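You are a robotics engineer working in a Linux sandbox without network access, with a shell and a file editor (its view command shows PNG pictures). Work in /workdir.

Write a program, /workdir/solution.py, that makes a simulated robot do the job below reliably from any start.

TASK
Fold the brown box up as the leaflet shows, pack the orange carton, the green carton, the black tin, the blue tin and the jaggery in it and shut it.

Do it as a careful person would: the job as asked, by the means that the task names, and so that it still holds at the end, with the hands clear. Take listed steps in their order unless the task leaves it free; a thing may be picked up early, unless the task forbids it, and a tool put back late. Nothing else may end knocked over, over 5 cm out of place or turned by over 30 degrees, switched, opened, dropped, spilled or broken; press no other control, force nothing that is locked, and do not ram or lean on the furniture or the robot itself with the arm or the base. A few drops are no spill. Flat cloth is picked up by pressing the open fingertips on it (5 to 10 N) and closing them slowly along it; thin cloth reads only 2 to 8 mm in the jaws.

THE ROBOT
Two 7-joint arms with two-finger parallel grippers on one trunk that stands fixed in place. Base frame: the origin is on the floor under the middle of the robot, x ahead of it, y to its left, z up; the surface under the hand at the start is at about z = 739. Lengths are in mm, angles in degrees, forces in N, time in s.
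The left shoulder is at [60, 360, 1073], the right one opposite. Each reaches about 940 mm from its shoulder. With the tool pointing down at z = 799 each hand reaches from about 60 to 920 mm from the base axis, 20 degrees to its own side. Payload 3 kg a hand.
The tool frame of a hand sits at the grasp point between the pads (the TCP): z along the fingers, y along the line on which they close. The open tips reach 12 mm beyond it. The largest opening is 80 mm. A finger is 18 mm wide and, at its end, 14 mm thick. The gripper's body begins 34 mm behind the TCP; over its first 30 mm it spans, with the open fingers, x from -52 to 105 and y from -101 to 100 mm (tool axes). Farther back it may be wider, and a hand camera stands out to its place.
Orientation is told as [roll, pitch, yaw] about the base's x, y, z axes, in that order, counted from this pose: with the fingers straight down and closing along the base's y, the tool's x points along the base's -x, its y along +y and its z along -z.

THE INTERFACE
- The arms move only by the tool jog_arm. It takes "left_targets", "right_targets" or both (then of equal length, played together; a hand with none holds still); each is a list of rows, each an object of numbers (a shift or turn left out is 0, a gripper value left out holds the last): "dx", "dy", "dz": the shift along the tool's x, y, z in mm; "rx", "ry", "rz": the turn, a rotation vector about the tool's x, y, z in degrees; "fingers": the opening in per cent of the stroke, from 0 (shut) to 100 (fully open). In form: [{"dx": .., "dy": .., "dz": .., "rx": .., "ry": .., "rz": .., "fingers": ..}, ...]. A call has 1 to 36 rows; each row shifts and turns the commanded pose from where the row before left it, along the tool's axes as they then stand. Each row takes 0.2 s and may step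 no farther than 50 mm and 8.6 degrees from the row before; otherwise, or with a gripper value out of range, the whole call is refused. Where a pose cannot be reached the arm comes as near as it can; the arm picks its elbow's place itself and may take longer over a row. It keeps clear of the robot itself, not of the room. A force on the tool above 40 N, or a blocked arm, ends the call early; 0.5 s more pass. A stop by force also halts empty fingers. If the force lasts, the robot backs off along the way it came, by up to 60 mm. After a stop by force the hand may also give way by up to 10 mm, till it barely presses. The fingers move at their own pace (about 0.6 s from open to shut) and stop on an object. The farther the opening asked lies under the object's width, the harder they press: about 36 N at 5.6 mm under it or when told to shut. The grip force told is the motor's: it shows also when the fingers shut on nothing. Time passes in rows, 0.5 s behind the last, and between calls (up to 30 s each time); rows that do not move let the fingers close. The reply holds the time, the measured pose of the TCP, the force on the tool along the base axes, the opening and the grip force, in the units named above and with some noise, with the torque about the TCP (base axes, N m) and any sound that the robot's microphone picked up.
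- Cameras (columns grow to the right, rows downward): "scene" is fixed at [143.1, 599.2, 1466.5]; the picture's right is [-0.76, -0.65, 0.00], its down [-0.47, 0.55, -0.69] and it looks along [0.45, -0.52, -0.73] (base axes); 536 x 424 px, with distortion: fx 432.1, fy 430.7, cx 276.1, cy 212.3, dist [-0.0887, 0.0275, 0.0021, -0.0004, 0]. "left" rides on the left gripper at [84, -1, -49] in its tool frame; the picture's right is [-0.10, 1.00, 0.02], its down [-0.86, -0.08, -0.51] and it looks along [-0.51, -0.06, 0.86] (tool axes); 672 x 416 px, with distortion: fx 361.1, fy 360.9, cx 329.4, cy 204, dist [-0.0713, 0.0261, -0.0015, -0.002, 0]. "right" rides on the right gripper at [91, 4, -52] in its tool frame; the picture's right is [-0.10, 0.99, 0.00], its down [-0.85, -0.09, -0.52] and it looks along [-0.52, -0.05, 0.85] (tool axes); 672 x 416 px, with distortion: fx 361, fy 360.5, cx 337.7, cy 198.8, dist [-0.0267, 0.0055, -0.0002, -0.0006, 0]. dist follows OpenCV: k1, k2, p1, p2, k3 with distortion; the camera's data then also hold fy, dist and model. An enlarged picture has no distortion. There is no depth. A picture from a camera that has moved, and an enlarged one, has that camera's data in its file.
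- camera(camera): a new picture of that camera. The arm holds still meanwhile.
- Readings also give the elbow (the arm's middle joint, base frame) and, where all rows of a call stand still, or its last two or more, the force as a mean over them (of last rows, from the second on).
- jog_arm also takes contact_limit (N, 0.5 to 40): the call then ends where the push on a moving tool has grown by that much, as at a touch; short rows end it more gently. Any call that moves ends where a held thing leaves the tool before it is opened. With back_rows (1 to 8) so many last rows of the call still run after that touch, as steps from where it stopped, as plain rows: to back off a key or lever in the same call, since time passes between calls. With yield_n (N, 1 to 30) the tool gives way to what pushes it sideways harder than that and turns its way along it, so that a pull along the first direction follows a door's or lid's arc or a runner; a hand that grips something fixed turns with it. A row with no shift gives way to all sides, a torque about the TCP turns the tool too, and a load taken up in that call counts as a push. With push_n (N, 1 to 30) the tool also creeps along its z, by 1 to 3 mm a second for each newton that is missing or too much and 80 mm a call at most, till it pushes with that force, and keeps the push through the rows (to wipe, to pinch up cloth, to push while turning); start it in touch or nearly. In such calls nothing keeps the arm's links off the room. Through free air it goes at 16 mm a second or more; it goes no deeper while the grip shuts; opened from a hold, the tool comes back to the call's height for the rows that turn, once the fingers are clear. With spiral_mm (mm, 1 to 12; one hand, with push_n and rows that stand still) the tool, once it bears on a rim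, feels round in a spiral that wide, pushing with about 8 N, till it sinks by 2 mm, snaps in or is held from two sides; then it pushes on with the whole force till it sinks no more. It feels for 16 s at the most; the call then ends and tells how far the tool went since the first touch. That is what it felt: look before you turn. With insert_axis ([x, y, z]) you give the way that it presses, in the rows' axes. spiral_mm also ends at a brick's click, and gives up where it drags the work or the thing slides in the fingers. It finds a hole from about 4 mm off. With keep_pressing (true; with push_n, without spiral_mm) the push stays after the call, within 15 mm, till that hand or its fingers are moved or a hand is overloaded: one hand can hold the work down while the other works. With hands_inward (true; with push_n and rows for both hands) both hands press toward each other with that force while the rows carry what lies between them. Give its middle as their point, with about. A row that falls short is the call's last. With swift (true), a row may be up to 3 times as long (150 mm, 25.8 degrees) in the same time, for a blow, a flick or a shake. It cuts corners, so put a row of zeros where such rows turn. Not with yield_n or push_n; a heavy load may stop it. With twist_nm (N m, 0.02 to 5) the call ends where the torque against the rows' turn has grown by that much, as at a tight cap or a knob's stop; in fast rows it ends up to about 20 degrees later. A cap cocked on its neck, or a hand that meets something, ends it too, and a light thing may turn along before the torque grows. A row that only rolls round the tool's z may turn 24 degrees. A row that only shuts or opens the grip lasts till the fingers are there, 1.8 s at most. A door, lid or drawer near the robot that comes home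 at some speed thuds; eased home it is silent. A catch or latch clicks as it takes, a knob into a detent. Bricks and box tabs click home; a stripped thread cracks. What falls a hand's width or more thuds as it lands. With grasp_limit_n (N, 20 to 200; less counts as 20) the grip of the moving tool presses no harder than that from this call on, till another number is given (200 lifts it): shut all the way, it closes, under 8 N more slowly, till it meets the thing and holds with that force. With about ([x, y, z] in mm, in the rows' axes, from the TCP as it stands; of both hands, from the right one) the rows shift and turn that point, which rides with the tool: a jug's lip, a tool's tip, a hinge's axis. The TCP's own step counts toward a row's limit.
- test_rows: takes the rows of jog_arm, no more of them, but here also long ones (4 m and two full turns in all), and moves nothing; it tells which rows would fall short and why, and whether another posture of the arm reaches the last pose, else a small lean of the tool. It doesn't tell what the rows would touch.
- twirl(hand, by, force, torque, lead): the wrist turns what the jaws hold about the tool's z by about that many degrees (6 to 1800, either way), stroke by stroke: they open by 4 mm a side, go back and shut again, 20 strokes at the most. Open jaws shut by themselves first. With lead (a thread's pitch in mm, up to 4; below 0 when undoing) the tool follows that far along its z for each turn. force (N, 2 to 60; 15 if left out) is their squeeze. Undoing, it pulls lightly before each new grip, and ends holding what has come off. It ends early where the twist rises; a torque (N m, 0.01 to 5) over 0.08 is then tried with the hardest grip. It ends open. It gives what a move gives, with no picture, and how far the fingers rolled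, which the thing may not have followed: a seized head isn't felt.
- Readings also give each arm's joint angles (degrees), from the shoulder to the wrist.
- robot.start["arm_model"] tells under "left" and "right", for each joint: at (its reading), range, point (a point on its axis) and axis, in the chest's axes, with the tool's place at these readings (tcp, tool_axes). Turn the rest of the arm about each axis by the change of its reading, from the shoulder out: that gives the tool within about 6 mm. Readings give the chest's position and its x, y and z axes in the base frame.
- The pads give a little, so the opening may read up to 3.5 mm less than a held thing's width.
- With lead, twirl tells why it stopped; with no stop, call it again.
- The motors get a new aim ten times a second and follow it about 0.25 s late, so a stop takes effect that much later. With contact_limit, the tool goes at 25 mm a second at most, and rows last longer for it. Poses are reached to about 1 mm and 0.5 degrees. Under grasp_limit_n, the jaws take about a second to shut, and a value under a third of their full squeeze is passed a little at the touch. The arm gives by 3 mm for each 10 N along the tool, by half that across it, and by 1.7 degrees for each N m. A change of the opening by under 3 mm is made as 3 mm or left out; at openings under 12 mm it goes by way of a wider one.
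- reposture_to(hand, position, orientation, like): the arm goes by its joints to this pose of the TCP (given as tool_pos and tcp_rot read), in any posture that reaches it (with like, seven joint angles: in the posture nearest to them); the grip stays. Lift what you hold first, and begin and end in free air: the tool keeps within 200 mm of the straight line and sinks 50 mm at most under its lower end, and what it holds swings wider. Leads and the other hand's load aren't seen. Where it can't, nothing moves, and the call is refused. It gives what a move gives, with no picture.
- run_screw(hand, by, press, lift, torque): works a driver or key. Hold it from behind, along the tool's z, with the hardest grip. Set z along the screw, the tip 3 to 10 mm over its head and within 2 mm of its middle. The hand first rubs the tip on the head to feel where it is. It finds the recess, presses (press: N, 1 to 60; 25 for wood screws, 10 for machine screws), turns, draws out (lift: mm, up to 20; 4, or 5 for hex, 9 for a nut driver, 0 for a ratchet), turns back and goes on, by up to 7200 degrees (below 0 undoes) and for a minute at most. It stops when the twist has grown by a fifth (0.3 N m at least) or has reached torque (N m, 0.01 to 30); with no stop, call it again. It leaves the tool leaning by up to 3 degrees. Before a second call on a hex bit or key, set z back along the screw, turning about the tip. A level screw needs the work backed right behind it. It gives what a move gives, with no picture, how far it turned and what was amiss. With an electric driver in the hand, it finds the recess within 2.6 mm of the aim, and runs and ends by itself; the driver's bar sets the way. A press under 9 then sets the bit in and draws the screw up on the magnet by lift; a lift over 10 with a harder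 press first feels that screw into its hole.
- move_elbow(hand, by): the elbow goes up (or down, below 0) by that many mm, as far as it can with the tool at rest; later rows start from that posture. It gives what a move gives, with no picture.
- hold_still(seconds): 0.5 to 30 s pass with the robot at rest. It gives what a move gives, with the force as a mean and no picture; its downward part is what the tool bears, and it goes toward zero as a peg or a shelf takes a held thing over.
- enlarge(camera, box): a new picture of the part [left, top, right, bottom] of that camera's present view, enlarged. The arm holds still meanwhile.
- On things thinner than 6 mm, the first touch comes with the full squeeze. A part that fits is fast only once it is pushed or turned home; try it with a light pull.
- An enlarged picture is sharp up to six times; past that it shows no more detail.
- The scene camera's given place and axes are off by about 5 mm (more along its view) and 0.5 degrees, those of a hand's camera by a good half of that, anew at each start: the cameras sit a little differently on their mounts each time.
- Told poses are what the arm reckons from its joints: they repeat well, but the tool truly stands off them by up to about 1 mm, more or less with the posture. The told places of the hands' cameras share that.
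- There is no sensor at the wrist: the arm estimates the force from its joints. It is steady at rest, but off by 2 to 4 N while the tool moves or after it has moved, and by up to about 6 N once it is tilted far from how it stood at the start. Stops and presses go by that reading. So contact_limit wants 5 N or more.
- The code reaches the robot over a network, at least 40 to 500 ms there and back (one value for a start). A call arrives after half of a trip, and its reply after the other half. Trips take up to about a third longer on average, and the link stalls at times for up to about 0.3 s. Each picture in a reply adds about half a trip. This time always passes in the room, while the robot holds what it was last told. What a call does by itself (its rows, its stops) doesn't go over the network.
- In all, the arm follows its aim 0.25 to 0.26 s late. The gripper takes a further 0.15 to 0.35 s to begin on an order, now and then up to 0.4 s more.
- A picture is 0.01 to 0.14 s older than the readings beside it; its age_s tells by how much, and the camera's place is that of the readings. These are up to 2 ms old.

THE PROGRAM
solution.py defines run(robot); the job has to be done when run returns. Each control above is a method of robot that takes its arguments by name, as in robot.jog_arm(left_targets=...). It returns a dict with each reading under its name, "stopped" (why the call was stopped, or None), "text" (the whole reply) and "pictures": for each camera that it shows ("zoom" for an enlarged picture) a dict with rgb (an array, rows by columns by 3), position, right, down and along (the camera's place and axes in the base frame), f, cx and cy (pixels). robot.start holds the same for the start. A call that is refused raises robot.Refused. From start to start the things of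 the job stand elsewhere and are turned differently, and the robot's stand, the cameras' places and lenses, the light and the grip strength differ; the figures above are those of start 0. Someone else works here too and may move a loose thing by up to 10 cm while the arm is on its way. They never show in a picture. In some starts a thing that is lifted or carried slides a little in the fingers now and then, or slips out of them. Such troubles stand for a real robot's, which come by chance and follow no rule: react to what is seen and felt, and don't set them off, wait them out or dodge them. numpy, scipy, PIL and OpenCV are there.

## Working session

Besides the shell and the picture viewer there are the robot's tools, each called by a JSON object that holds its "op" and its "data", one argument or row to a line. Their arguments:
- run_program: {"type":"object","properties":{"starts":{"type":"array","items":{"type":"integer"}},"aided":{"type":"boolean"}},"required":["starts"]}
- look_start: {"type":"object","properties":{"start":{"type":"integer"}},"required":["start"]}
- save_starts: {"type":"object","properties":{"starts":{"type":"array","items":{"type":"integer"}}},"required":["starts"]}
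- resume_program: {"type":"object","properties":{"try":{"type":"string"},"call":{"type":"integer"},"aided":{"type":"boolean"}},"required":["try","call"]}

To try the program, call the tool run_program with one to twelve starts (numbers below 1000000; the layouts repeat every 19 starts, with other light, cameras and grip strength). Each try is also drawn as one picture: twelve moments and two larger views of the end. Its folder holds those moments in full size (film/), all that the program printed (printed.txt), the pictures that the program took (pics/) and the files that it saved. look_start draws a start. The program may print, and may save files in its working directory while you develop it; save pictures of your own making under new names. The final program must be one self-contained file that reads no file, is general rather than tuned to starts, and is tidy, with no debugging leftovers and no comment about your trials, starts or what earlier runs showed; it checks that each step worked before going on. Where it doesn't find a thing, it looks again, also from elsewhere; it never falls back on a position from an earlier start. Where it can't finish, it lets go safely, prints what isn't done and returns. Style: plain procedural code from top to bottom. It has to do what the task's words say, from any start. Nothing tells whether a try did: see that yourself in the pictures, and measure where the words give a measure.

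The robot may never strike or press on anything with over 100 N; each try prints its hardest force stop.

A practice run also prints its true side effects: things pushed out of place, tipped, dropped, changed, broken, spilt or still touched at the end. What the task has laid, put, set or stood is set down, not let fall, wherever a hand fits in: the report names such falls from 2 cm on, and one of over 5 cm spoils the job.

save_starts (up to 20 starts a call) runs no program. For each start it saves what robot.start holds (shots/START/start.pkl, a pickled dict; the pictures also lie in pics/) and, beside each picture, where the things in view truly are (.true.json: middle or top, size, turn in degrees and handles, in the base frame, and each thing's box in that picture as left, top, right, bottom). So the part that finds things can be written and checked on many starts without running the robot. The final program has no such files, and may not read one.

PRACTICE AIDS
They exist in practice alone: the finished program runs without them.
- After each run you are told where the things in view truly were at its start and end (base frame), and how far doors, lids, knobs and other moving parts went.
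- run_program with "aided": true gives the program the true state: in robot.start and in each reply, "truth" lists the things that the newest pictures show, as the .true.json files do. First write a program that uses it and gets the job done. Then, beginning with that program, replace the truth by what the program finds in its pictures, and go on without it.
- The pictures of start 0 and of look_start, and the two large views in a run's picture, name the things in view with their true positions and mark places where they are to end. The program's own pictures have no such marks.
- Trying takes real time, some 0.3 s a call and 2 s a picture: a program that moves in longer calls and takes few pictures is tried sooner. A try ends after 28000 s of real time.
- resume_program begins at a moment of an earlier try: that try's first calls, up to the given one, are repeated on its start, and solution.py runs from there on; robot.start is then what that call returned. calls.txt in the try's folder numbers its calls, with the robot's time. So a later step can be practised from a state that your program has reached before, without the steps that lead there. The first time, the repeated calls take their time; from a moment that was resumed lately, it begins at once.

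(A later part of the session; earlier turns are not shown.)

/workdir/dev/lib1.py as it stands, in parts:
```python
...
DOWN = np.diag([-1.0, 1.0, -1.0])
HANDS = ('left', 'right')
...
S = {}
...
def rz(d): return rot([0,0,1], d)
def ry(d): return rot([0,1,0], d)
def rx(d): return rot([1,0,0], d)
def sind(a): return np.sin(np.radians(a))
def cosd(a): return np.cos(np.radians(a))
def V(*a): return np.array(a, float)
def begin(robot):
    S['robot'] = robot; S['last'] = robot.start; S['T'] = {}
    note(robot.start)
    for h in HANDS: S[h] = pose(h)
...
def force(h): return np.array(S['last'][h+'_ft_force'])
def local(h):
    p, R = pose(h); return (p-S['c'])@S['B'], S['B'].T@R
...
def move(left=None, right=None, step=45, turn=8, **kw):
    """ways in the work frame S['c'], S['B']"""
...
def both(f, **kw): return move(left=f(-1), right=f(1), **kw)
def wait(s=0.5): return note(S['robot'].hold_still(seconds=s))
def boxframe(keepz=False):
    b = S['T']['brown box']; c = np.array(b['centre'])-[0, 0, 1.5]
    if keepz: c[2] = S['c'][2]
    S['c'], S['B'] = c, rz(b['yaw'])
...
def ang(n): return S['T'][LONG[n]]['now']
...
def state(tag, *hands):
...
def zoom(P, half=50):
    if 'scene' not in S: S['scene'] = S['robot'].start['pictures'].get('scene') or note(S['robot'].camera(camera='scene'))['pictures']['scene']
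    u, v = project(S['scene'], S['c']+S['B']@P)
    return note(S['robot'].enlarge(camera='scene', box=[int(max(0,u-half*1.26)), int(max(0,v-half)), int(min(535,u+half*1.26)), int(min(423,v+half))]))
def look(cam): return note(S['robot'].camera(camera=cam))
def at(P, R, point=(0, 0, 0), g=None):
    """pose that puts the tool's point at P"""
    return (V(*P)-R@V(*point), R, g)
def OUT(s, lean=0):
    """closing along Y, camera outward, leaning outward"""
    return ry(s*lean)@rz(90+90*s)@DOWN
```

{"op": "run_program", "data": {
  "starts": [16],
  "aided": true
}}

```text
start 16: the program ran to its end; ended at 56 s after 12 calls; force stops 0; side effects: remedy box right side is still touched; picture: runs/027_start16/film.png
truly, at the start (base frame, mm): brown box middle [518.0, 111.0, 740.0], turned -86.0 degrees; orange carton middle [744.0, -231.0, 756.0], turned 180.0 degrees; brown box inside top [520.0, 111.0, 742.0], turned -86.0 degrees; green carton middle [721.0, -153.0, 756.0], turned 133.0 degrees; black tin middle [598.0, -153.0, 756.0], turned 74.0 degrees; blue tin middle [646.0, -273.0, 756.0], turned 70.0 degrees; jaggery middle [525.0, -240.0, 757.0], turned -138.0 degrees; yellow towel middle [407.0, -579.0, 759.0], its own corners [[430.0, -688.0, 739.0], [479.0, -633.0, 753.0], [352.0, -453.0, 739.0], [437.0, -653.0, 782.0]], 18% lying open; remedy board middle [633.0, -220.0, 742.0], turned -79.0 degrees; brown box front wall middle [414.0, 103.0, 740.0], turned to -0.0 degrees (shut 90.0, open 0.0); brown box back wall middle [622.0, 118.0, 740.0], turned to -0.0 degrees (shut 90.0, open 0.0); brown box right side middle [527.0, -5.0, 740.0], turned to 0.0 degrees (shut 90.0, open 0.0); brown box left side middle [510.0,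 227.0, 740.0], turned to 0.0 degrees (shut 90.0, open 0.0); brown box wall top middle [386.0, 101.0, 740.0], turned to -0.0 degrees (shut 90.0, open 0.0); brown box right front ear middle [422.0, -13.0, 740.0], turned to -0.0 degrees (shut 90.0, open 0.0); brown box left front ear middle [405.0, 220.0, 740.0], turned to -0.0 degrees (shut 90.0, open 0.0)
truly, at the end (base frame, mm): brown box middle [518.0, 111.0, 740.0], turned -86.0 degrees; orange carton middle [744.0, -231.0, 756.0], turned 180.0 degrees; brown box inside top [520.0, 111.0, 742.0], turned -86.0 degrees; green carton middle [721.0, -153.0, 756.0], turned 133.0 degrees; black tin middle [598.0, -153.0, 756.0], turned 74.0 degrees; jaggery middle [525.0, -240.0, 757.0], turned -138.0 degrees; brown box right side middle [527.0, -5.0, 740.0], turned to -0.0 degrees (shut 90.0, open 0.0); brown box right back ear middle [630.0, 2.0, 740.0], turned to 0.1 degrees (shut 90.0, open 0.0); brown box right front ear middle [422.0, -13.0, 740.0], turned to 0.0 degrees (shut 90.0, open 0.0); brown box back wall middle [622.0, 119.0, 740.0], turned to 0.0 degrees (shut 90.0, open 0.0); brown box left side middle [510.0, 227.0, 740.0], turned to 0.5 degrees (shut 90.0, open 0.0); brown box front wall middle [414.0, 104.0, 740.0], turned to 0.0 degrees (shut 90.0, open 0.0); brown box left back ear middle [614.0, 235.0, 740.0], turned to 0.0 degrees (shut 90.0, open 0.0); brown box wall top middle [386.0, 102.0, 740.0], turned to -0.0 degrees (shut 90.0, open 0.0); brown box left front ear middle [405.0, 220.0, 740.0], turned to 0.0 degrees (shut 90.0, open 0.0); brown box right lid wing middle [732.0, 20.0, 741.0], turned to 1.3 degrees (shut 90.0, open 0.0)
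truly, parts that move: brown box front wall turns from 90 (shut) to 0 (open) degrees: -0 at the start, -0 to -0 on the way, 0 at the end; brown box back wall turns from 90 (shut) to 0 (open) degrees: -0 at the start, -0 to -0 on the way, 0 at the end; brown box right side turns from 90 (shut) to 0 (open) degrees: 0 at the start, 0 to 0 on the way, -0 at the end; brown box left side turns from 90 (shut) to 0 (open) degrees: 0 at the start, 0 to 0.5 on the way, 0.5 at the end; brown box wall top turns from 90 (shut) to 0 (open) degrees: -0 at the start, -0 to -0 on the way, -0 at the end; brown box right front ear turns from 90 (shut) to 0 (open) degrees: -0 at the start, -0 to -0 on the way, 0 at the end; brown box left front ear turns from 90 (shut) to 0 (open) degrees: -0 at the start, -0 to -0 on the way, 0 at the end; brown box left back ear turns from 90 (shut) to 0 (open) degrees: 0 at the start, 0 to 0 on the way, 0 at the end
3 down: l(-109.2,14.3,14.9)F(-1,2,-0)g74.9 r(105.6,15.5,16.5)F(-0,-3,12)g74.9 box(0,0,1)y-86t0
4 pre: l(-103.8,14.9,14.9)F(-6,1,0)g75.6 r(105.6,15.5,16.5)F(-0,-2,11)g74.9
5 a32: l(-65.8,14.6,135.4)F(1,-0,-1)g74.9 r(106.3,15.8,16.5)F(1,-2,11)g74.9 box(0,1,1)y-86t0
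   t 9.2 r 12.34 off 120.17
   t 10.3 r 12.24 off 120.40
   t 11.4 r 12.23 off 120.30
   t 12.5 r 12.23 off 120.30
9 off: r(106.2,15.8,16.5)F(2,-2,12)g74.9
10 wait: r(106.1,15.9,16.5)F(1,-1,12)g74.9 box(0,0,1)y-86t0
11 wait: r(105.9,16.0,16.5)F(1,-1,12)g74.9
```

```bash
cd /workdir && cat > dev/e11.py <<'EOF'
def run(robot):
    begin(robot); boxframe()
    pin = lambda s, x, z, lean=10, g=75: at((s*x, 15, z), OUT(s, lean), (9, 0, 12.2), g)
    def ori(s, lean, roll, yaw): return ry(s*lean) @ rx(roll) @ rz(s*yaw) @ OUT(s)
    def edge(s, a, r, y, z=0.8): return (s*(r*cosd(a)-91.5), y, z+r*sind(a))
    A = lambda a, r, t, z=0.8: at(edge(-1, a, r, 60, z), ori(-1, 2+28*t, 14*t, 2.5), (-9, 49, 12.2), 70)
    move([A(0, 242, 0, 150), A(0, 242, 0, 60), A(0, 242, 0, 10)], [(V(190, 0, 200), rz(135)@DOWN, 75), pin(1, 112, 60), pin(1, 112, 12)])
    zoom(V(0, 0, 20), 70)
    move([A(0, 238, 0)], [pin(1, 112, -2.5)], step=3); state('down', *HANDS)
    move([A(0, 228, 0)], step=2); state('pre', 'left')
    for t0 in (0, 0.25, 0.5, 0.75):
        move([A(11*t, 228, t) for t in t0+V(1, 2, 3)/12]); state('t%.2f' % (t0+0.25), 'left')
    F = lambda s, a, r, lean, roll, yaw, d=22: at(edge(s, a, r, -30, 0), ori(s, lean, roll, yaw), (-9, 42*s, 12.2-d), 70)
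    move([F(-1, 11, 233, 30, 14, -5), F(-1, 11, 233, 30, 0, -5), F(-1, 11, 233, 30, 0, 0)], turn=3); state('ramp', 'left')
    zoom(V(0, 0, 20), 70)
    if ang('RS') < 4: return
    for top in (30, 45):
        move([F(-1, a, 233, 35-a*0.45, 0, 0) for a in range(15, top+1, 5)], step=12); state('a%d' % top, *HANDS)
        move([F(-1, a, 233, 35-a*0.45, 0, 0) for a in range(top, 9, -5)], step=12); state('back', *HANDS)
    wait(20); state('wait')
    zoom(V(0, 0, 20), 70)
EOF
cat dev/lib1.py dev/e11.py > solution.py
```

```text
(no output)
```

{"op": "run_program", "data": {
  "starts": [16],
  "aided": true
}}

```text
start 16: the program ran to its end; ended at 15 s after 10 calls; force stops 0; side effects: remedy box right side is still touched; picture: runs/028_start16/film.png
truly, at the start (base frame, mm): brown box middle [518.0, 111.0, 740.0], turned -86.0 degrees; orange carton middle [744.0, -231.0, 756.0], turned 180.0 degrees; brown box inside top [520.0, 111.0, 742.0], turned -86.0 degrees; green carton middle [721.0, -153.0, 756.0], turned 133.0 degrees; black tin middle [598.0, -153.0, 756.0], turned 74.0 degrees; blue tin middle [646.0, -273.0, 756.0], turned 70.0 degrees; jaggery middle [525.0, -240.0, 757.0], turned -138.0 degrees; yellow towel middle [407.0, -579.0, 759.0], its own corners [[430.0, -688.0, 739.0], [479.0, -633.0, 753.0], [352.0, -453.0, 739.0], [437.0, -653.0, 782.0]], 18% lying open; remedy board middle [633.0, -220.0, 742.0], turned -79.0 degrees; brown box front wall middle [414.0, 103.0, 740.0], turned to -0.0 degrees (shut 90.0, open 0.0); brown box back wall middle [622.0, 118.0, 740.0], turned to -0.0 degrees (shut 90.0, open 0.0); brown box right side middle [527.0, -5.0, 740.0], turned to 0.0 degrees (shut 90.0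, open 0.0); brown box left side middle [510.0, 227.0, 740.0], turned to 0.0 degrees (shut 90.0, open 0.0); brown box wall top middle [386.0, 101.0, 740.0], turned to -0.0 degrees (shut 90.0, open 0.0); brown box right front ear middle [422.0, -13.0, 740.0], turned to -0.0 degrees (shut 90.0, open 0.0); brown box left front ear middle [405.0, 220.0, 740.0], turned to -0.0 degrees (shut 90.0, open 0.0)
truly, at the end (base frame, mm): brown box middle [519.0, 111.0, 740.0], turned -86.0 degrees; orange carton middle [744.0, -231.0, 756.0], turned 180.0 degrees; brown box inside top [521.0, 111.0, 742.0], turned -86.0 degrees; green carton middle [721.0, -153.0, 756.0], turned 133.0 degrees; black tin middle [598.0, -153.0, 756.0], turned 74.0 degrees; brown box right side middle [528.0, -6.0, 740.0], turned to -0.0 degrees (shut 90.0, open 0.0); brown box left side middle [511.0, 227.0, 740.0], turned to 0.1 degrees (shut 90.0, open 0.0); brown box right back ear middle [631.0, 2.0, 740.0], turned to 0.1 degrees (shut 90.0, open 0.0); brown box left back ear middle [614.0, 234.0, 740.0], turned to 0.0 degrees (shut 90.0, open 0.0); brown box right front ear middle [423.0, -13.0, 740.0], turned to 0.0 degrees (shut 90.0, open 0.0); brown box back wall middle [623.0, 118.0, 740.0], turned to 0.0 degrees (shut 90.0, open 0.0); brown box front wall middle [415.0, 103.0, 740.0], turned to 0.0 degrees (shut 90.0, open 0.0); brown box right lid wing middle [733.0, 20.0, 740.0], turned to 0.2 degrees (shut 90.0, open 0.0); brown box left lid wing middle [718.0, 232.0, 740.0], turned to -0.0 degrees (shut 90.0, open 0.0); brown box lid middle [722.0, 125.0, 740.0], turned to -0.0 degrees (shut 90.0, open 0.0); remedy board middle [633.0, -220.0, 742.0], turned -79.0 degrees
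truly, parts that move: brown box front wall turns from 90 (shut) to 0 (open) degrees: -0 at the start, -0 to -0 on the way, 0 at the end; brown box back wall turns from 90 (shut) to 0 (open) degrees: -0 at the start, -0 to -0 on the way, 0 at the end; brown box right side turns from 90 (shut) to 0 (open) degrees: 0 at the start, 0 to 0 on the way, -0 at the end; brown box left side turns from 90 (shut) to 0 (open) degrees: 0 at the start, 0 to 0.1 on the way, 0.1 at the end; brown box wall top turns from 90 (shut) to 0 (open) degrees: -0 at the start, -0 to -0 on the way, -0 at the end; brown box right front ear turns from 90 (shut) to 0 (open) degrees: -0 at the start, -0 to -0 on the way, 0 at the end; brown box left front ear turns from 90 (shut) to 0 (open) degrees: -0 at the start, -0 to -0 on the way, 0 at the end; brown box right back ear turns from 90 (shut) to 0 (open) degrees: 0 at the start, 0 to 0.1 on the way, 0.1 at the end
3 down: l(-157.9,11.0,12.5)F(-1,-0,1)g69.9 r(104.8,15.2,16.3)F(1,-5,11)g74.9 box(0,1,1)y-86t0
4 pre: l(-151.8,11.5,13.0)F(-9,1,-0)g69.9
5 t0.25: l(-148.4,10.3,19.2)F(0,-0,-1)g69.9
6 t0.50: l(-147.8,9.8,25.3)F(-2,-0,-1)g69.9
7 t0.75: l(-145.7,9.8,32.1)F(1,0,-0)g69.9
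8 t1.00: l(-143.0,9.6,38.4)F(-3,0,-0)g69.9
9 ramp: l(-140.4,11.9,31.7)F(-3,-0,1)g69.9
```

```bash
cd /workdir && cat > dev/e12.py <<'EOF'
def run(robot):
    begin(robot); boxframe()
    pin = lambda s, x, z, lean=10, g=75: at((s*x, 15, z), OUT(s, lean), (9, 0, 12.2), g)
    move([(V(-150, 15, 100), DOWN, 70)], [(V(190, 0, 200), rz(135)@DOWN, 75), pin(1, 118, 60), pin(1, 118, 12)])
    zoom(V(0, 0, 20), 70)
    move(None, [pin(1, 118, -3.5)], step=3); state('down', 'right')
    kinds = [('side2', ry(-2)@DOWN, V(-9, 0, 12.2)), ('side2/0', DOWN, V(-9, 0, 12.2)), ('side2/-3', ry(3)@DOWN, V(-9, 0, 12.2)), ('side1', ry(-2)@rz(-2.5)@DOWN, V(-9, 42, 12.2)),
             ('pad', ry(-2.5)@rz(90)@DOWN, V(0, 35, 12.2)), ('back', ry(-2)@rz(90)@DOWN, V(0, -49, 12.2))]
    for name, R, pt in kinds:
        A = lambda a, r, z: at((91.5-r*cosd(a), 15, z+r*sind(a)), R, pt, 70)
        for z, pre in ((0, 3), (0, 6), (1.2, 3), (1.2, 6)):
            boxframe(True)
            move([A(0, 240, 15), A(0, 240, 5), A(0, 238, z), A(0, 234, z), A(0, 233.2-pre, z)])
            def off():
                p, Q = local('left'); a, b = ang('RS'), ang('LS')
                d = p+Q@pt-V(91.5-183*cosd(a), 0, 1.5+183*sind(a))
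                return '[%.1f %.1f r%.1f o%.1f H%.0f]' % (a, b, d@V(-cosd(a+b), 0, sind(a+b)), d@V(sind(a+b), 0, cosd(a+b)), -(force('left')@S['B'])[0])
            out = [off()]
            move([A(a, 233.2-pre, z) for a in (0.5, 1, 2, 3)]); out.append(off())
            if ang('RS') > 1:
                move([A(a, 233.2-pre, z) for a in range(4, 11)]); out.append(off())
                if ang('RS') > 1: wait(3); out.append(off())
                move([A(a, 233.2-pre, z) for a in range(9, 1, -1)])
            print(name, z, pre, ''.join(out))
    state('end', 'right')
EOF
cat dev/lib1.py dev/e12.py > solution.py
```

```text
(no output)
```

{"op": "run_program", "data": {
  "starts": [16],
  "aided": true
}}

```text
start 16: the program ran to its end; ended at 212 s after 107 calls; force stops 0; side effects: remedy box right side is still touched; remedy box left side is still touched; picture: runs/029_start16/film.png
truly, at the start (base frame, mm): brown box middle [518.0, 111.0, 740.0], turned -86.0 degrees; orange carton middle [744.0, -231.0, 756.0], turned 180.0 degrees; brown box inside top [520.0, 111.0, 742.0], turned -86.0 degrees; green carton middle [721.0, -153.0, 756.0], turned 133.0 degrees; black tin middle [598.0, -153.0, 756.0], turned 74.0 degrees; blue tin middle [646.0, -273.0, 756.0], turned 70.0 degrees; jaggery middle [525.0, -240.0, 757.0], turned -138.0 degrees; yellow towel middle [407.0, -579.0, 759.0], its own corners [[430.0, -688.0, 739.0], [479.0, -633.0, 753.0], [352.0, -453.0, 739.0], [437.0, -653.0, 782.0]], 18% lying open; remedy board middle [633.0, -220.0, 742.0], turned -79.0 degrees; brown box front wall middle [414.0, 103.0, 740.0], turned to -0.0 degrees (shut 90.0, open 0.0); brown box back wall middle [622.0, 118.0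, 740.0], turned to -0.0 degrees (shut 90.0, open 0.0); brown box right side middle [527.0, -5.0, 740.0], turned to 0.0 degrees (shut 90.0, open 0.0); brown box left side middle [510.0, 227.0, 740.0], turned to 0.0 degrees (shut 90.0, open 0.0); brown box wall top middle [386.0, 101.0, 740.0], turned to -0.0 degrees (shut 90.0, open 0.0); brown box right front ear middle [422.0, -13.0, 740.0], turned to -0.0 degrees (shut 90.0, open 0.0); brown box left front ear middle [405.0, 220.0, 740.0], turned to -0.0 degrees (shut 90.0, open 0.0)
truly, at the end (base frame, mm): brown box middle [520.0, 109.0, 741.0], turned -86.0 degrees; orange carton middle [744.0, -231.0, 756.0], turned 180.0 degrees; brown box inside top [522.0, 109.0, 743.0], turned -86.0 degrees; green carton middle [721.0, -153.0, 756.0], turned 133.0 degrees; black tin middle [598.0, -153.0, 756.0], turned 74.0 degrees; jaggery middle [525.0, -240.0, 757.0], turned -138.0 degrees; brown box right side middle [529.0, -8.0, 740.0], turned to 0.8 degrees (shut 90.0, open 0.0); brown box left side middle [511.0, 225.0, 745.0], turned to 4.4 degrees (shut 90.0, open 0.0); brown box right back ear middle [632.0, 0.0, 740.0], turned to 0.2 degrees (shut 90.0, open 0.0); brown box left back ear middle [615.0, 232.0, 745.0], turned to -0.0 degrees (shut 90.0, open 0.0); brown box right front ear middle [424.0, -15.0, 740.0], turned to 0.1 degrees (shut 90.0, open 0.0); brown box left front ear middle [407.0, 217.0, 745.0], turned to -0.0 degrees (shut 90.0, open 0.0); brown box back wall middle [624.0, 116.0, 741.0], turned to 0.0 degrees (shut 90.0, open 0.0); brown box front wall middle [416.0, 101.0, 742.0], turned to 1.0 degrees (shut 90.0, open 0.0); brown box wall top middle [388.0, 99.0, 742.0], turned to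 -0.1 degrees (shut 90.0, open 0.0); brown box right lid wing middle [734.0, 18.0, 740.0], turned to 1.1 degrees (shut 90.0, open 0.0)
truly, parts that move: brown box front wall turns from 90 (shut) to 0 (open) degrees: -0 at the start, -0 to 1 on the way, 1 at the end; brown box back wall turns from 90 (shut) to 0 (open) degrees: -0 at the start, -0 to 2.7 on the way, 0 at the end; brown box right side turns from 90 (shut) to 0 (open) degrees: 0 at the start, 0 to 9.3 on the way, 0.8 at the end; brown box left side turns from 90 (shut) to 0 (open) degrees: 0 at the start, 0 to 4.4 on the way, 4.4 at the end; brown box wall top turns from 90 (shut) to 0 (open) degrees: -0 at the start, -0.1 to -0 on the way, -0.1 at the end; brown box right front ear turns from 90 (shut) to 0 (open) degrees: -0 at the start, -0 to 0.1 on the way, 0.1 at the end; brown box left front ear turns from 90 (shut) to 0 (open) degrees: -0 at the start, -0.1 to 0.2 on the way, -0 at the end; brown box right back ear turns from 90 (shut) to 0 (open) degrees: 0 at the start, 0 to 0.2 on the way, 0.2 at the end
3 down: r(111.2,15.3,16.3)F(2,-5,13)g75.2 box(0,1,1)y-86t0
side2 0 3 [-0.0 -0.0 r49.8 o-0.7 H8][2.3 0.7 r49.8 o0.0 H5][-0.0 0.7 r43.5 o37.9 H-1]
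side2 0 6 [-0.0 0.5 r48.8 o-1.5 H12][2.3 0.7 r48.0 o0.1 H10][-0.0 1.0 r41.1 o36.9 H1]
side2 1.2 3 [-0.0 0.7 r49.5 o-0.8 H8][-0.0 0.8 r46.9 o11.6 H-0]
side2 1.2 6 [-0.0 0.0 r48.7 o-0.7 H13][2.8 0.4 r48.4 o-0.5 H11][-0.0 0.7 r40.8 o38.4 H0]
side2/0 0 3 [-0.0 0.7 r49.6 o-2.2 H5][2.7 0.7 r49.6 o-2.0 H9][-0.0 1.1 r43.9 o37.2 H0]
side2/0 0 6 [-0.0 0.7 r49.5 o-2.0 H15][2.8 0.7 r48.2 o-1.8 H11][-0.0 1.2 r41.5 o37.2 H-0]
side2/0 1.2 3 [-0.0 0.9 r49.3 o-1.3 H7][2.8 0.9 r49.3 o-1.1 H6][-0.0 1.1 r44.3 o39.3 H1]
side2/0 1.2 6 [-0.0 -0.0 r48.7 o-0.6 H11][2.7 1.0 r48.2 o-0.7 H12][-0.0 1.1 r41.0 o38.3 H-0]
side2/-3 0 3 [-0.0 0.2 r49.3 o-1.6 H9][2.7 0.7 r49.2 o-1.9 H6][-0.0 1.0 r43.8 o37.9 H0]
side2/-3 0 6 [-0.0 0.1 r49.5 o-1.7 H12][2.6 0.8 r48.9 o-1.4 H11][-0.0 1.0 r41.4 o37.9 H0]
side2/-3 1.2 3 [-0.0 0.7 r49.6 o-1.2 H6][2.9 0.7 r49.5 o-0.9 H5][-0.0 1.2 r44.5 o38.7 H1]
side2/-3 1.2 6 [0.0 0.2 r49.0 o-1.5 H14][2.9 0.9 r48.6 o-1.7 H11][-0.0 1.0 r41.6 o38.6 H2]
side1 0 3 [-0.0 0.9 r49.9 o-1.5 H6][2.8 0.9 r50.0 o-1.7 H6][9.3 2.3 r49.7 o-1.1 H6][9.3 2.3 r49.6 o-1.2 H6]
side1 0 6 [-0.0 1.0 r49.8 o-1.7 H12][2.8 1.0 r49.3 o-2.2 H10][9.3 2.6 r48.9 o-1.7 H10][9.3 2.6 r48.9 o-1.7 H11]
side1 1.2 3 [-0.0 0.6 r49.2 o-0.9 H7][2.9 0.6 r49.2 o-1.1 H7][-0.0 0.7 r43.6 o39.4 H1]
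side1 1.2 6 [-0.0 0.1 r49.1 o-0.5 H13][2.8 0.8 r48.6 o-0.8 H11][-0.0 1.0 r40.9 o38.1 H1]
pad 0 3 [-0.0 0.7 r49.3 o-1.8 H8][2.6 0.7 r49.1 o-1.5 H7][9.1 2.3 r49.0 o-0.8 H7][9.1 2.3 r49.0 o-0.8 H7]
pad 0 6 [-0.0 1.0 r48.6 o-1.8 H13][2.6 1.0 r48.2 o-1.6 H9][9.1 2.7 r47.8 o-1.1 H12][9.1 2.7 r47.8 o-1.1 H11]
pad 1.2 3 [0.0 1.0 r50.1 o-1.0 H9][3.0 1.0 r49.9 o-1.2 H8][9.3 2.8 r49.7 o-0.7 H8][9.3 2.8 r49.7 o-0.6 H8]
pad 1.2 6 [-0.0 0.5 r48.2 o-0.8 H11][2.8 0.6 r48.0 o-0.6 H10][8.9 3.4 r47.8 o0.2 H10][8.9 3.4 r47.7 o0.2 H10]
back 0 3 [-0.0 0.5 r51.0 o-0.1 H10][2.2 1.2 r49.8 o-0.1 H9][8.6 3.5 r49.7 o0.2 H8][8.6 3.5 r49.7 o0.2 H8]
back 0 6 [-0.0 0.3 r49.6 o0.1 H15][2.1 1.4 r48.1 o0.1 H10][8.4 4.0 r47.6 o1.0 H10][8.4 4.0 r47.5 o1.0 H10]
back 1.2 3 [-0.0 0.4 r50.6 o0.5 H9][2.4 1.3 r49.8 o0.7 H7][8.8 3.9 r49.7 o0.8 H7][8.8 3.9 r49.6 o0.9 H7]
back 1.2 6 [-0.0 0.4 r49.2 o0.3 H14][2.3 1.6 r47.5 o0.8 H9][8.5 4.4 r47.5 o1.2 H9][8.5 4.4 r47.5 o1.2 H9]
107 end: r(112.5,15.1,16.1)F(7,-1,13)g74.9 box(1,-0,2)y-86t1 FW=1 RS=1 LS=4
```

```bash
cd /workdir && cat > dev/e13.py <<'EOF'
def run(robot):
    begin(robot); boxframe()
    pin = lambda s, x, z, lean=10, g=75: at((s*x, 15, z), OUT(s, lean), (9, 0, 12.2), g)
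    move([(V(-150, 15, 100), DOWN, 70)], [(V(190, 0, 200), rz(135)@DOWN, 75), pin(1, 118, 60), pin(1, 118, 12)])
    zoom(V(0, 0, 20), 70)
    move(None, [pin(1, 118, -3.5)], step=3); state('down', 'right')
    R, pt = ry(-2.5)@rz(90)@DOWN, V(0, 35, 12.2)
    A = lambda a, r, z: at((91.5-r*cosd(a), 15, z+r*sind(a)), R, pt, 70)
    def off():
        p, Q = local('left'); a, b = ang('RS'), ang('LS')
        d = p+Q@pt-V(91.5-183*cosd(a), 0, 1.5+183*sind(a))
        return '[%.1f %.1f o%.1f H%.0f]' % (a, b, d@V(sind(a+b), 0, cosd(a+b)), -(force('left')@S['B'])[0])
    for z, pre, top in ((0, 6, 16), (0, 6, 20), (0, 6, 24), (0, 6, 32), (0, 8, 32), (0, 8, 32)):
        boxframe(True)
        move([A(0, 240, 15), A(0, 240, 5), A(0, 238, z), A(0, 234, z), A(0, 233.2-pre, z)])
        out = [off()]
        for a0 in range(0, top, 4):
            move([A(a, 233.2-pre, z) for a in range(a0+1, a0+5)]); out.append(off())
            if ang('RS') < a0/2: break
        move([A(a0+4, 245, z)], step=3); wait(1); out.append(off())
        print(z, pre, ''.join(out))
        if ang('RS') > 2: break
    wait(30)
    state('end', 'right')
EOF
cat dev/lib1.py dev/e13.py > solution.py
```

```text
(no output)
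```

{"op": "run_program", "data": {
  "starts": [16],
  "aided": true
}}

```text
start 16: the program ran to its end; ended at 91 s after 39 calls; force stops 0; side effects: remedy box right side is still touched; picture: runs/030_start16/film.png
truly, at the start (base frame, mm): brown box middle [518.0, 111.0, 740.0], turned -86.0 degrees; orange carton middle [744.0, -231.0, 756.0], turned 180.0 degrees; brown box inside top [520.0, 111.0, 742.0], turned -86.0 degrees; green carton middle [721.0, -153.0, 756.0], turned 133.0 degrees; black tin middle [598.0, -153.0, 756.0], turned 74.0 degrees; blue tin middle [646.0, -273.0, 756.0], turned 70.0 degrees; jaggery middle [525.0, -240.0, 757.0], turned -138.0 degrees; yellow towel middle [407.0, -579.0, 759.0], its own corners [[430.0, -688.0, 739.0], [479.0, -633.0, 753.0], [352.0, -453.0, 739.0], [437.0, -653.0, 782.0]], 18% lying open; remedy board middle [633.0, -220.0, 742.0], turned -79.0 degrees; brown box front wall middle [414.0, 103.0, 740.0], turned to -0.0 degrees (shut 90.0, open 0.0); brown box back wall middle [622.0, 118.0, 740.0], turned to -0.0 degrees (shut 90.0, open 0.0); brown box right side middle [527.0, -5.0, 740.0], turned to 0.0 degrees (shut 90.0, open 0.0); brown box left side middle [510.0, 227.0, 740.0], turned to 0.0 degrees (shut 90.0, open 0.0); brown box wall top middle [386.0, 101.0, 740.0], turned to -0.0 degrees (shut 90.0, open 0.0); brown box right front ear middle [422.0, -13.0, 740.0], turned to -0.0 degrees (shut 90.0, open 0.0); brown box left front ear middle [405.0, 220.0, 740.0], turned to -0.0 degrees (shut 90.0, open 0.0)
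truly, at the end (base frame, mm): brown box middle [521.0, 111.0, 745.0], turned -86.0 degrees; orange carton middle [744.0, -231.0, 756.0], turned 180.0 degrees; brown box inside top [522.0, 111.0, 746.0], turned -86.0 degrees; green carton middle [721.0, -153.0, 756.0], turned 133.0 degrees; black tin middle [598.0, -153.0, 756.0], turned 74.0 degrees; jaggery middle [525.0, -240.0, 757.0], turned -138.0 degrees; brown box right side middle [529.0, -6.0, 740.0], turned to 2.9 degrees (shut 90.0, open 0.0); brown box right back ear middle [632.0, 2.0, 740.0], turned to 0.1 degrees (shut 90.0, open 0.0); brown box right front ear middle [424.0, -13.0, 740.0], turned to 0.1 degrees (shut 90.0, open 0.0); brown box left side middle [512.0, 227.0, 751.0], turned to 0.2 degrees (shut 90.0, open 0.0); brown box back wall middle [625.0, 118.0, 745.0], turned to 0.2 degrees (shut 90.0, open 0.0); brown box left back ear middle [616.0, 234.0, 751.0], turned to 0.0 degrees (shut 90.0, open 0.0); brown box front wall middle [417.0, 103.0, 745.0], turned to 0.5 degrees (shut 90.0, open 0.0); brown box left front ear middle [408.0, 219.0, 751.0], turned to 0.0 degrees (shut 90.0, open 0.0); brown box wall top middle [388.0, 101.0, 745.0], turned to -0.2 degrees (shut 90.0, open 0.0); brown box right lid wing middle [734.0, 19.0, 741.0], turned to 1.4 degrees (shut 90.0, open 0.0)
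truly, parts that move: brown box front wall turns from 90 (shut) to 0 (open) degrees: -0 at the start, -0 to 1.6 on the way, 0.5 at the end; brown box back wall turns from 90 (shut) to 0 (open) degrees: -0 at the start, -0 to 8.3 on the way, 0.2 at the end; brown box right side turns from 90 (shut) to 0 (open) degrees: 0 at the start, 0 to 28.6 on the way, 2.9 at the end; brown box left side turns from 90 (shut) to 0 (open) degrees: 0 at the start, 0 to 11 on the way, 0.2 at the end; brown box wall top turns from 90 (shut) to 0 (open) degrees: -0 at the start, -0.2 to -0 on the way, -0.2 at the end; brown box right front ear turns from 90 (shut) to 0 (open) degrees: -0 at the start, -0 to 0.1 on the way, 0.1 at the end; brown box left front ear turns from 90 (shut) to 0 (open) degrees: -0 at the start, -0.3 to 0.4 on the way, 0 at the end; brown box right back ear turns from 90 (shut) to 0 (open) degrees: 0 at the start, 0 to 0.1 on the way, 0.1 at the end
3 down: r(110.8,14.9,16.3)F(2,-5,14)g74.9 box(0,0,1)y-86t0
0 6 [-0.0 -0.0 o-0.8 H12][3.5 0.6 o-0.5 H8][7.0 2.0 o-0.1 H9][10.4 3.9 o0.4 H10][13.8 5.7 o0.9 H9][-0.0 0.3 o65.1 H1]
0 6 [-0.0 0.2 o-1.3 H14][3.5 0.4 o-1.0 H10][7.0 1.9 o-0.7 H11][10.5 3.9 o-0.2 H10][13.8 6.4 o0.2 H12][17.4 7.5 o0.8 H13][-0.0 0.3 o81.6 H0]
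0 6 [-0.0 0.2 o-1.2 H14][3.5 0.2 o-1.2 H10][7.3 0.4 o-0.7 H11][10.6 2.6 o-0.3 H13][14.2 4.4 o0.3 H9][17.3 7.3 o1.1 H12][21.0 8.8 o1.5 H13][0.6 0.3 o94.2 H-0]
0 6 [-0.0 0.3 o-1.4 H13][3.4 0.3 o-1.3 H11][7.4 0.3 o-1.0 H13][11.2 1.0 o-0.7 H13][14.4 2.9 o-0.1 H12][17.6 6.1 o0.6 H14][21.1 8.7 o1.1 H13][24.9 9.5 o1.1 H14][28.6 11.0 o1.7 H13][2.9 0.2 o116.8 H-0]
39 end: r(111.3,15.2,16.4)F(4,-2,13)g74.9 box(-1,1,6)y-86t3 RS=3
```

```bash
cd /workdir && cat > dev/e14.py <<'EOF'
def run(robot):
    begin(robot); boxframe()
    pin = lambda s, x, z, lean=15, g=75: at((s*x, 15, z), OUT(s, lean), (9, 0, 12.2), g)
    move([(V(-150, 15, 100), DOWN, 70)], [(V(190, 0, 200), rz(135)@DOWN, 75), pin(1, 118, 60), pin(1, 118, 12)])
    zoom(V(0, 0, 20), 70)
    move(None, [pin(1, 118, -3.5)], step=3); state('down', 'right')
    R, pt = ry(-2.5)@rz(90)@DOWN, V(0, 35, 12.2)
    A = lambda a, r, z=0: at((91.5-r*cosd(a), 15, z+r*sind(a)), R, pt, 70)
    move([A(0, 240, 15), A(0, 240, 5), A(0, 238), A(0, 234), A(0, 227.2)])
    move([A(a, 227.2) for a in range(1, 37)]); state('T', *HANDS)
    move([A(a, 227.2) for a in range(35, 11, -2)]+[A(12, 240)]); wait(1); state('low', *HANDS)
    F = lambda s, a, r, lean, d: at((s*(r*cosd(a)-91.5), 15, r*sind(a)), OUT(s, lean), (-9, 0, 12.2-d), 60)
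    G = lambda s, x, z, lean: at((s*x, 15, z), OUT(s, lean), (9, 0, 12.2), 60)
    move([G(-1, 180, 40, 20), G(-1, 180, 2, 20), G(-1, 157, 2, 20)]); state('under', 'left')
    for top in (45, 60):
        move([F(-1, a, 233, 32-a*0.5, 12) for a in range(10, top+1, 5)], step=12); state('a%d' % top, *HANDS)
        move([F(-1, a, 233, 32-a*0.5, 12) for a in range(top, 9, -5)], step=12); state('back', 'right')
    wait(20); state('wait')
    move([G(-1, 180, 40, 20)])
    move(None, [pin(1, 125, 20), pin(1, 140, 60)], step=5); state('free'); boxframe(True)
    move([pin(-1, 118, 30), pin(-1, 118, 12)], [G(1, 190, 60, 20), G(1, 190, 2, 20)])
    move([pin(-1, 118, -3.5)], step=3)
    move(None, [G(1, 150, 2, 20)], step=10); state('under', *HANDS)
    zoom(V(0, 0, 20), 70)
EOF
cat dev/lib1.py dev/e14.py > solution.py
```

```text
(no output)
```

{"op": "run_program", "data": {
  "starts": [16],
  "aided": true
}}

```text
start 16: the program ran to its end; ended at 73 s after 19 calls; force stops 0; side effects: remedy box right side is still touched; remedy box left side is still touched; picture: runs/031_start16/film.png
truly, at the start (base frame, mm): brown box middle [518.0, 111.0, 740.0], turned -86.0 degrees; orange carton middle [744.0, -231.0, 756.0], turned 180.0 degrees; brown box inside top [520.0, 111.0, 742.0], turned -86.0 degrees; green carton middle [721.0, -153.0, 756.0], turned 133.0 degrees; black tin middle [598.0, -153.0, 756.0], turned 74.0 degrees; blue tin middle [646.0, -273.0, 756.0], turned 70.0 degrees; jaggery middle [525.0, -240.0, 757.0], turned -138.0 degrees; yellow towel middle [407.0, -579.0, 759.0], its own corners [[430.0, -688.0, 739.0], [479.0, -633.0, 753.0], [352.0, -453.0, 739.0], [437.0, -653.0, 782.0]], 18% lying open;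 remedy board middle [633.0, -220.0, 742.0], turned -79.0 degrees; brown box front wall middle [414.0, 103.0, 740.0], turned to -0.0 degrees (shut 90.0, open 0.0); brown box back wall middle [622.0, 118.0, 740.0], turned to -0.0 degrees (shut 90.0, open 0.0); brown box right side middle [527.0, -5.0, 740.0], turned to 0.0 degrees (shut 90.0, open 0.0); brown box left side middle [510.0, 227.0, 740.0], turned to 0.0 degrees (shut 90.0, open 0.0); brown box wall top middle [386.0, 101.0, 740.0], turned to -0.0 degrees (shut 90.0, open 0.0); brown box right front ear middle [422.0, -13.0, 740.0], turned to -0.0 degrees (shut 90.0, open 0.0); brown box left front ear middle [405.0, 220.0, 740.0], turned to -0.0 degrees (shut 90.0, open 0.0)
truly, at the end (base frame, mm): brown box middle [518.0, 106.0, 740.0], turned -85.0 degrees; orange carton middle [744.0, -231.0, 756.0], turned 180.0 degrees; brown box inside top [519.0, 106.0, 742.0], turned -85.0 degrees; green carton middle [721.0, -153.0, 756.0], turned 133.0 degrees; black tin middle [598.0, -153.0, 756.0], turned 74.0 degrees; jaggery middle [525.0, -240.0, 757.0], turned -138.0 degrees; brown box left side middle [507.0, 222.0, 740.0], turned to -0.0 degrees (shut 90.0, open 0.0); brown box right side middle [528.0, -9.0, 748.0], turned to 19.3 degrees (shut 90.0, open 0.0); brown box left back ear middle [610.0, 231.0, 740.0], turned to 0.0 degrees (shut 90.0, open 0.0); brown box right back ear middle [631.0, 1.0, 748.0], turned to 0.2 degrees (shut 90.0, open 0.0); brown box left front ear middle [402.0, 212.0, 740.0], turned to 0.0 degrees (shut 90.0, open 0.0); brown box right front ear middle [423.0, -18.0, 748.0], turned to 0.0 degrees (shut 90.0, open 0.0); brown box back wall middle [621.0, 115.0, 742.0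], turned to 3.5 degrees (shut 90.0, open 0.0); brown box front wall middle [414.0, 96.0, 740.0], turned to 0.9 degrees (shut 90.0, open 0.0); brown box wall top middle [385.0, 94.0, 741.0], turned to -0.0 degrees (shut 90.0, open 0.0); brown box left lid wing middle [713.0, 230.0, 747.0], turned to -0.0 degrees (shut 90.0, open 0.0)
truly, parts that move: brown box front wall turns from 90 (shut) to 0 (open) degrees: -0 at the start, -0 to 1.5 on the way, 0.9 at the end; brown box back wall turns from 90 (shut) to 0 (open) degrees: -0 at the start, -0 to 19.1 on the way, 3.5 at the end; brown box right side turns from 90 (shut) to 0 (open) degrees: 0 at the start, 0 to 50.3 on the way, 19.3 at the end; brown box left side turns from 90 (shut) to 0 (open) degrees: 0 at the start, 0 to 14.6 on the way, -0 at the end; brown box wall top turns from 90 (shut) to 0 (open) degrees: -0 at the start, -0 to -0 on the way, -0 at the end; brown box right front ear turns from 90 (shut) to 0 (open) degrees: -0 at the start, -0 to -0 on the way, 0 at the end; brown box left front ear turns from 90 (shut) to 0 (open) degrees: -0 at the start, -0 to -0 on the way, 0 at the end; brown box right back ear turns from 90 (shut) to 0 (open) degrees: 0 at the start, 0 to 0.2 on the way, 0.2 at the end
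3 down: r(112.3,15.2,16.8)F(1,-5,13)g74.9 box(0,0,1)y-86t0
5 T: l(-61.2,15.0,148.0)F(-11,-1,5)g71.4 r(113.9,16.2,16.8)F(4,-3,13)g74.9 box(16,1,51)y-86t33 FW=1 BW=10 RS=32 LS=11
7 low: l(-108.6,14.6,63.2)F(1,2,0)g69.9 r(113.7,16.3,16.6)F(3,-3,13)g74.9 box(1,1,6)y-86t3 BW=0 RS=3 LS=1
8 under: l(-153.4,14.9,16.0)F(-2,-0,-0)g60.0 box(1,2,6)y-86t3
9 a45: l(-82.6,14.5,164.1)F(-6,0,-0)g60.0 r(113.2,16.3,17.2)F(2,-2,13)g74.9 box(26,1,65)y-86t43 BW=14 RS=42 LS=7
10 back: r(112.8,16.5,16.8)F(2,-2,12)g74.9 box(2,2,16)y-86t9 FW=2 BW=2 RS=10 LS=2
11 a60: l(-35.1,14.7,203.3)F(-5,-2,5)g60.0 r(112.9,16.6,19.3)F(2,-4,17)g74.9 box(42,1,83)y-86t56 FW=1 BW=19 RS=50 LS=15
12 back: r(112.2,16.7,16.7)F(1,-2,13)g74.9 box(2,2,22)y-86t13 BW=4 RS=13 LS=1
13 wait:
15 free: box(5,-1,1)y-85t0 RS=18 RW=2
18 under: l(-112.6,15.5,16.7)F(-1,-2,18)g74.9 r(148.8,15.3,16.4)F(6,-1,3)g60.0 box(0,1,1)y-85t0 LS=0
```

```bash
cd /workdir && cat > dev/e15.py <<'EOF'
def run(robot):
    begin(robot); look('scene'); boxframe(); zoom(V(0, 0, 20), 70)
    pin = lambda s, x, z, lean=15, g=75: at((s*x, 15, z), OUT(s, lean), (9, 0, 12.2), g)
    F = lambda s, a, r, lean, d: at((s*(r*cosd(a)-91.5), 15, r*sind(a)), OUT(s, lean), (-9, 0, 12.2-d), 60)
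    G = lambda s, x, z, lean: at((s*x, 15, z), OUT(s, lean), (9, 0, 12.2), 60)
    S['left'] = (S['left'][0]-[0, 0, 6.5], S['left'][1])
    move(None, [F(1, a, 229, 32-a*0.5, 12) for a in range(10, 56, 5)], step=12); state('a55', *HANDS)
    move(None, [F(1, a, 231, 32-a*0.5, 12) for a in range(55, 9, -5)]+[G(1, 190, 40, 20)], step=12); state('back')
    move([pin(-1, 125, 20), pin(-1, 140, 60), pin(-1, 180, 60)], step=5); state('free'); boxframe(True)
    P = lambda s, a, pre, lean=10, d=12: at((s*(91.5+50.2*cosd(a)+1.5*sind(a)-pre), 0, 1.5+50.2*sind(a)-1.5*cosd(a)), OUT(s, lean), (-9, 0, 12.2-d), 60)
    both(lambda s: [P(s, 18, -12, d=10)])
    both(lambda s: [P(s, a, min(6, (a-10)/5), d=10) for a in range(20, 61, 5)]); state('a60', *HANDS)
    both(lambda s: [P(s, 50, -20, d=10)], step=10); state('off')
    Q = lambda s, a, r=35, lean=0: at((s*(91.5+r*cosd(a)+1.5*sind(a)), 0, 1.5+r*sind(a)-1.5*cosd(a)), OUT(s, lean), (-9, 0, 12.2), 60)
    both(lambda s: [P(s, a, 5, 3, 15) for a in range(50, 91, 10)]); state('a90', *HANDS)
    both(lambda s: [P(s, a, 0, 3, 15) for a in range(80, 31, -10)]); state('off')
    for a, t in ((110, 0), (110, 20), (130, 0), (150, 0)):
        both(lambda s: [Q(s, b, lean=10) for b in range(70, a+1, 10)], step=8); state('a%d' % a, *HANDS)
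        if t: wait(t); state('held', *HANDS)
        both(lambda s: [Q(s, b, lean=10) for b in range(a, 69, -10)]+[G(s, 160, 30, 10)], step=8); state('off')
    wait(30); state('wait')
    zoom(V(0, 0, 20), 70)
EOF
cat dev/lib1.py dev/e15.py > solution.py; tail -3 runs/031_start16/calls.txt | cut -c1-100
```

```text
17 71.0 s jog_arm
18 72.6 s jog_arm
19 72.7 s enlarge
```

{"op": "resume_program", "data": {
  "try": "031_start16",
  "call": 18,
  "aided": true
}}

```text
start 16: the program ran to its end; ended at 173 s after 22 calls; force stops 0; side effects: none; picture: runs/032_start16/film.png
truly, at the start (base frame, mm): brown box middle [518.0, 111.0, 740.0], turned -86.0 degrees; orange carton middle [744.0, -231.0, 756.0], turned 180.0 degrees; brown box inside top [520.0, 111.0, 742.0], turned -86.0 degrees; green carton middle [721.0, -153.0, 756.0], turned 133.0 degrees; black tin middle [598.0, -153.0, 756.0], turned 74.0 degrees; blue tin middle [646.0, -273.0, 756.0], turned 70.0 degrees; jaggery middle [525.0, -240.0, 757.0], turned -138.0 degrees; yellow towel middle [407.0, -579.0, 759.0], its own corners [[430.0, -688.0, 739.0], [479.0, -633.0, 753.0], [352.0, -453.0, 739.0], [437.0, -653.0, 782.0]], 18% lying open; remedy board middle [633.0, -220.0, 742.0], turned -79.0 degrees; brown box front wall middle [414.0, 103.0, 740.0], turned to -0.0 degrees (shut 90.0, open 0.0); brown box back wall middle [622.0, 118.0, 740.0], turned to -0.0 degrees (shut 90.0, open 0.0); brown box right side middle [527.0, -5.0, 740.0], turned to 0.0 degrees (shut 90.0, open 0.0); brown box left side middle [510.0, 227.0, 740.0], turned to 0.0 degrees (shut 90.0, open 0.0); brown box wall top middle [386.0, 101.0, 740.0], turned to -0.0 degrees (shut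 90.0, open 0.0); brown box right front ear middle [422.0, -13.0, 740.0], turned to -0.0 degrees (shut 90.0, open 0.0); brown box left front ear middle [405.0, 220.0, 740.0], turned to -0.0 degrees (shut 90.0, open 0.0)
truly, at the end (base frame, mm): brown box middle [527.0, 166.0, 740.0], turned -93.0 degrees; orange carton middle [744.0, -231.0, 756.0], turned 180.0 degrees; brown box inside top [529.0, 166.0, 742.0], turned -93.0 degrees; green carton middle [721.0, -153.0, 756.0], turned 133.0 degrees; black tin middle [598.0, -153.0, 756.0], turned 74.0 degrees; brown box left side middle [534.0, 281.0, 749.0], turned to 21.1 degrees (shut 90.0, open 0.0); brown box left front ear middle [429.0, 287.0, 749.0], turned to 0.0 degrees (shut 90.0, open 0.0); brown box right side middle [521.0, 52.0, 752.0], turned to 28.5 degrees (shut 90.0, open 0.0); brown box right back ear middle [624.0, 47.0, 752.0], turned to 0.5 degrees (shut 90.0, open 0.0); brown box left back ear middle [637.0, 275.0, 749.0], turned to 0.8 degrees (shut 90.0, open 0.0); brown box front wall middle [423.0, 172.0, 740.0], turned to 0.0 degrees (shut 90.0, open 0.0); brown box wall top middle [395.0, 173.0, 740.0], turned to -0.0 degrees (shut 90.0, open 0.0); brown box back wall middle [631.0, 160.0, 741.0], turned to 2.7 degrees (shut 90.0, open 0.0); brown box right front ear middle [416.0, 59.0, 752.0], turned to 0.0 degrees (shut 90.0, open 0.0); brown box inner wall middle [367.0, 175.0, 740.0], turned to -0.0 degrees (shut 90.0, open 0.0); remedy board middle [633.0, -220.0, 742.0], turned -79.0 degrees
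truly, parts that move: brown box front wall turns from 90 (shut) to 0 (open) degrees: -0 at the start, -0 to 2.2 on the way, 0 at the end; brown box back wall turns from 90 (shut) to 0 (open) degrees: -0 at the start, -0 to 19.1 on the way, 2.7 at the end; brown box right side turns from 90 (shut) to 0 (open) degrees: 0 at the start, 0 to 77.5 on the way, 28.5 at the end; brown box left side turns from 90 (shut) to 0 (open) degrees: 0 at the start, 0 to 48.3 on the way, 21.1 at the end; brown box wall top turns from 90 (shut) to 0 (open) degrees: -0 at the start, -0 to -0 on the way, -0 at the end; brown box right front ear turns from 90 (shut) to 0 (open) degrees: -0 at the start, -0 to -0 on the way, 0 at the end; brown box left front ear turns from 90 (shut) to 0 (open) degrees: -0 at the start, -0 to 0.1 on the way, 0 at the end; brown box right back ear turns from 90 (shut) to 0 (open) degrees: 0 at the start, -0.9 to 0.6 on the way, 0.5 at the end
4 a55: l(-112.7,14.5,18.0)F(-3,-4,20)g74.9 r(47.5,14.7,187.0)F(3,-1,-2)g60.0 box(-28,-1,70)y-85t47 LS=43 RS=41 BW=16 FW=1
5 back: box(-1,0,18)y-85t11 LS=11 RS=24 BW=4 FW=2
6 free: box(-3,-2,1)y-85t0 LS=14 BW=3 RW=1
8 a60: l(-122.3,-0.8,44.1)F(-6,-0,0)g60.0 r(120.0,-0.8,44.2)F(7,1,1)g60.0 box(15,1,14)y-85t5 LS=48 RS=78 RBE=-1 FW=1
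9 off: box(4,-1,1)y-85t0 LS=21 RS=38 LBE=1 RBE=1 FW=0
10 a90: l(-97.1,-0.4,48.0)F(0,1,0)g60.0 r(94.5,-0.4,47.2)F(1,1,-0)g60.0 box(-29,1,1)y-87t0 RBE=0 BW=2
11 off:
12 a110: l(-91.7,-0.7,45.6)F(-0,0,2)g60.0 r(89.6,-0.4,44.9)F(0,0,0)g60.0 box(-37,1,1)y-87t0 RS=35 BW=3
13 off:
14 a110: l(-91.8,-0.8,45.5)F(-2,-0,-0)g60.0 r(88.9,-0.2,44.7)F(0,-1,2)g60.0 box(-38,1,1)y-87t0
15 held: l(-92.0,-0.8,45.6)F(-2,-0,0)g60.0 r(89.1,-0.3,44.6)F(-0,-1,2)g60.0
16 off:
17 a130: l(-81.1,-0.4,39.7)F(-1,0,1)g60.0 r(78.2,0.1,39.2)F(-0,-1,1)g60.0 box(-49,6,1)y-90t0 RS=28
18 off:
19 a150: l(-73.2,-0.8,30.7)F(2,1,-0)g60.0 r(70.4,-0.6,30.9)F(1,-1,2)g60.0 box(-59,17,4)y-94t2 RS=19
20 off: box(-56,16,1)y-93t0 RS=28
21 wait:
```

```bash
cd /workdir && cat > dev/e16.py <<'EOF'
def run(robot):
    begin(robot); look('scene'); boxframe(); zoom(V(60, 0, 20), 60)
    pin = lambda s, x, z, lean=25, g=75: at((s*x, 0, z), OUT(s, lean), (9, 0, 12.2), g)
    G = lambda s, x, z, lean: at((s*x, 0, z), OUT(s, lean), (9, 0, 12.2), 60)
    move([pin(-1, 130, 80), pin(-1, 20, 80), pin(-1, 20, 10)], [G(1, 160, 40, 10), G(1, 160, 8, 10)])
    move([pin(-1, 20, -3.5)], step=3); state('hold', 'left')
    Q = lambda s, a, r=35, lean=0: at((s*(91.5+r*cosd(a)+1.5*sind(a)), 0, 1.5+r*sind(a)-1.5*cosd(a)), OUT(s, lean), (-9, 0, 12.2), 60)
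    s = 1
    for a, t in ((75, 0), (75, 0), (75, 20), (90, 0), (110, 0), (110, 0), (110, 20), (130, 0), (150, 0)):
        move(None, [Q(s, b, lean=25) for b in range(45, a+1, 5)], step=8); state('a%d' % a, 'right')
        if t: wait(t); state('held', 'right')
        move(None, [Q(s, b, lean=25) for b in range(a, 39, -10)]+[G(s, 160, 8, 25)], step=8); state('off')
    wait(30); state('wait', 'left')
    zoom(V(0, 0, 20), 70)
EOF
cat dev/lib1.py dev/e16.py > solution.py; sed -n '17,29p' runs/032_start16/calls.txt | cut -c1-60 | tr '\n' ';'
```

```text
17 71.0 s jog_arm;18 72.6 s jog_arm;19 72.6 s camera;20 72.8 s camera;21 72.9 s enlarge;22 77.5 s jog_arm;23 83.5 s jog_arm;24 88.4 s jog_arm;25 90.7 s jog_arm;26 93.0 s jog_arm;27 94.4 s jog_arm;28 96.0 s jog_arm;29 97.6 s jog_arm;
```

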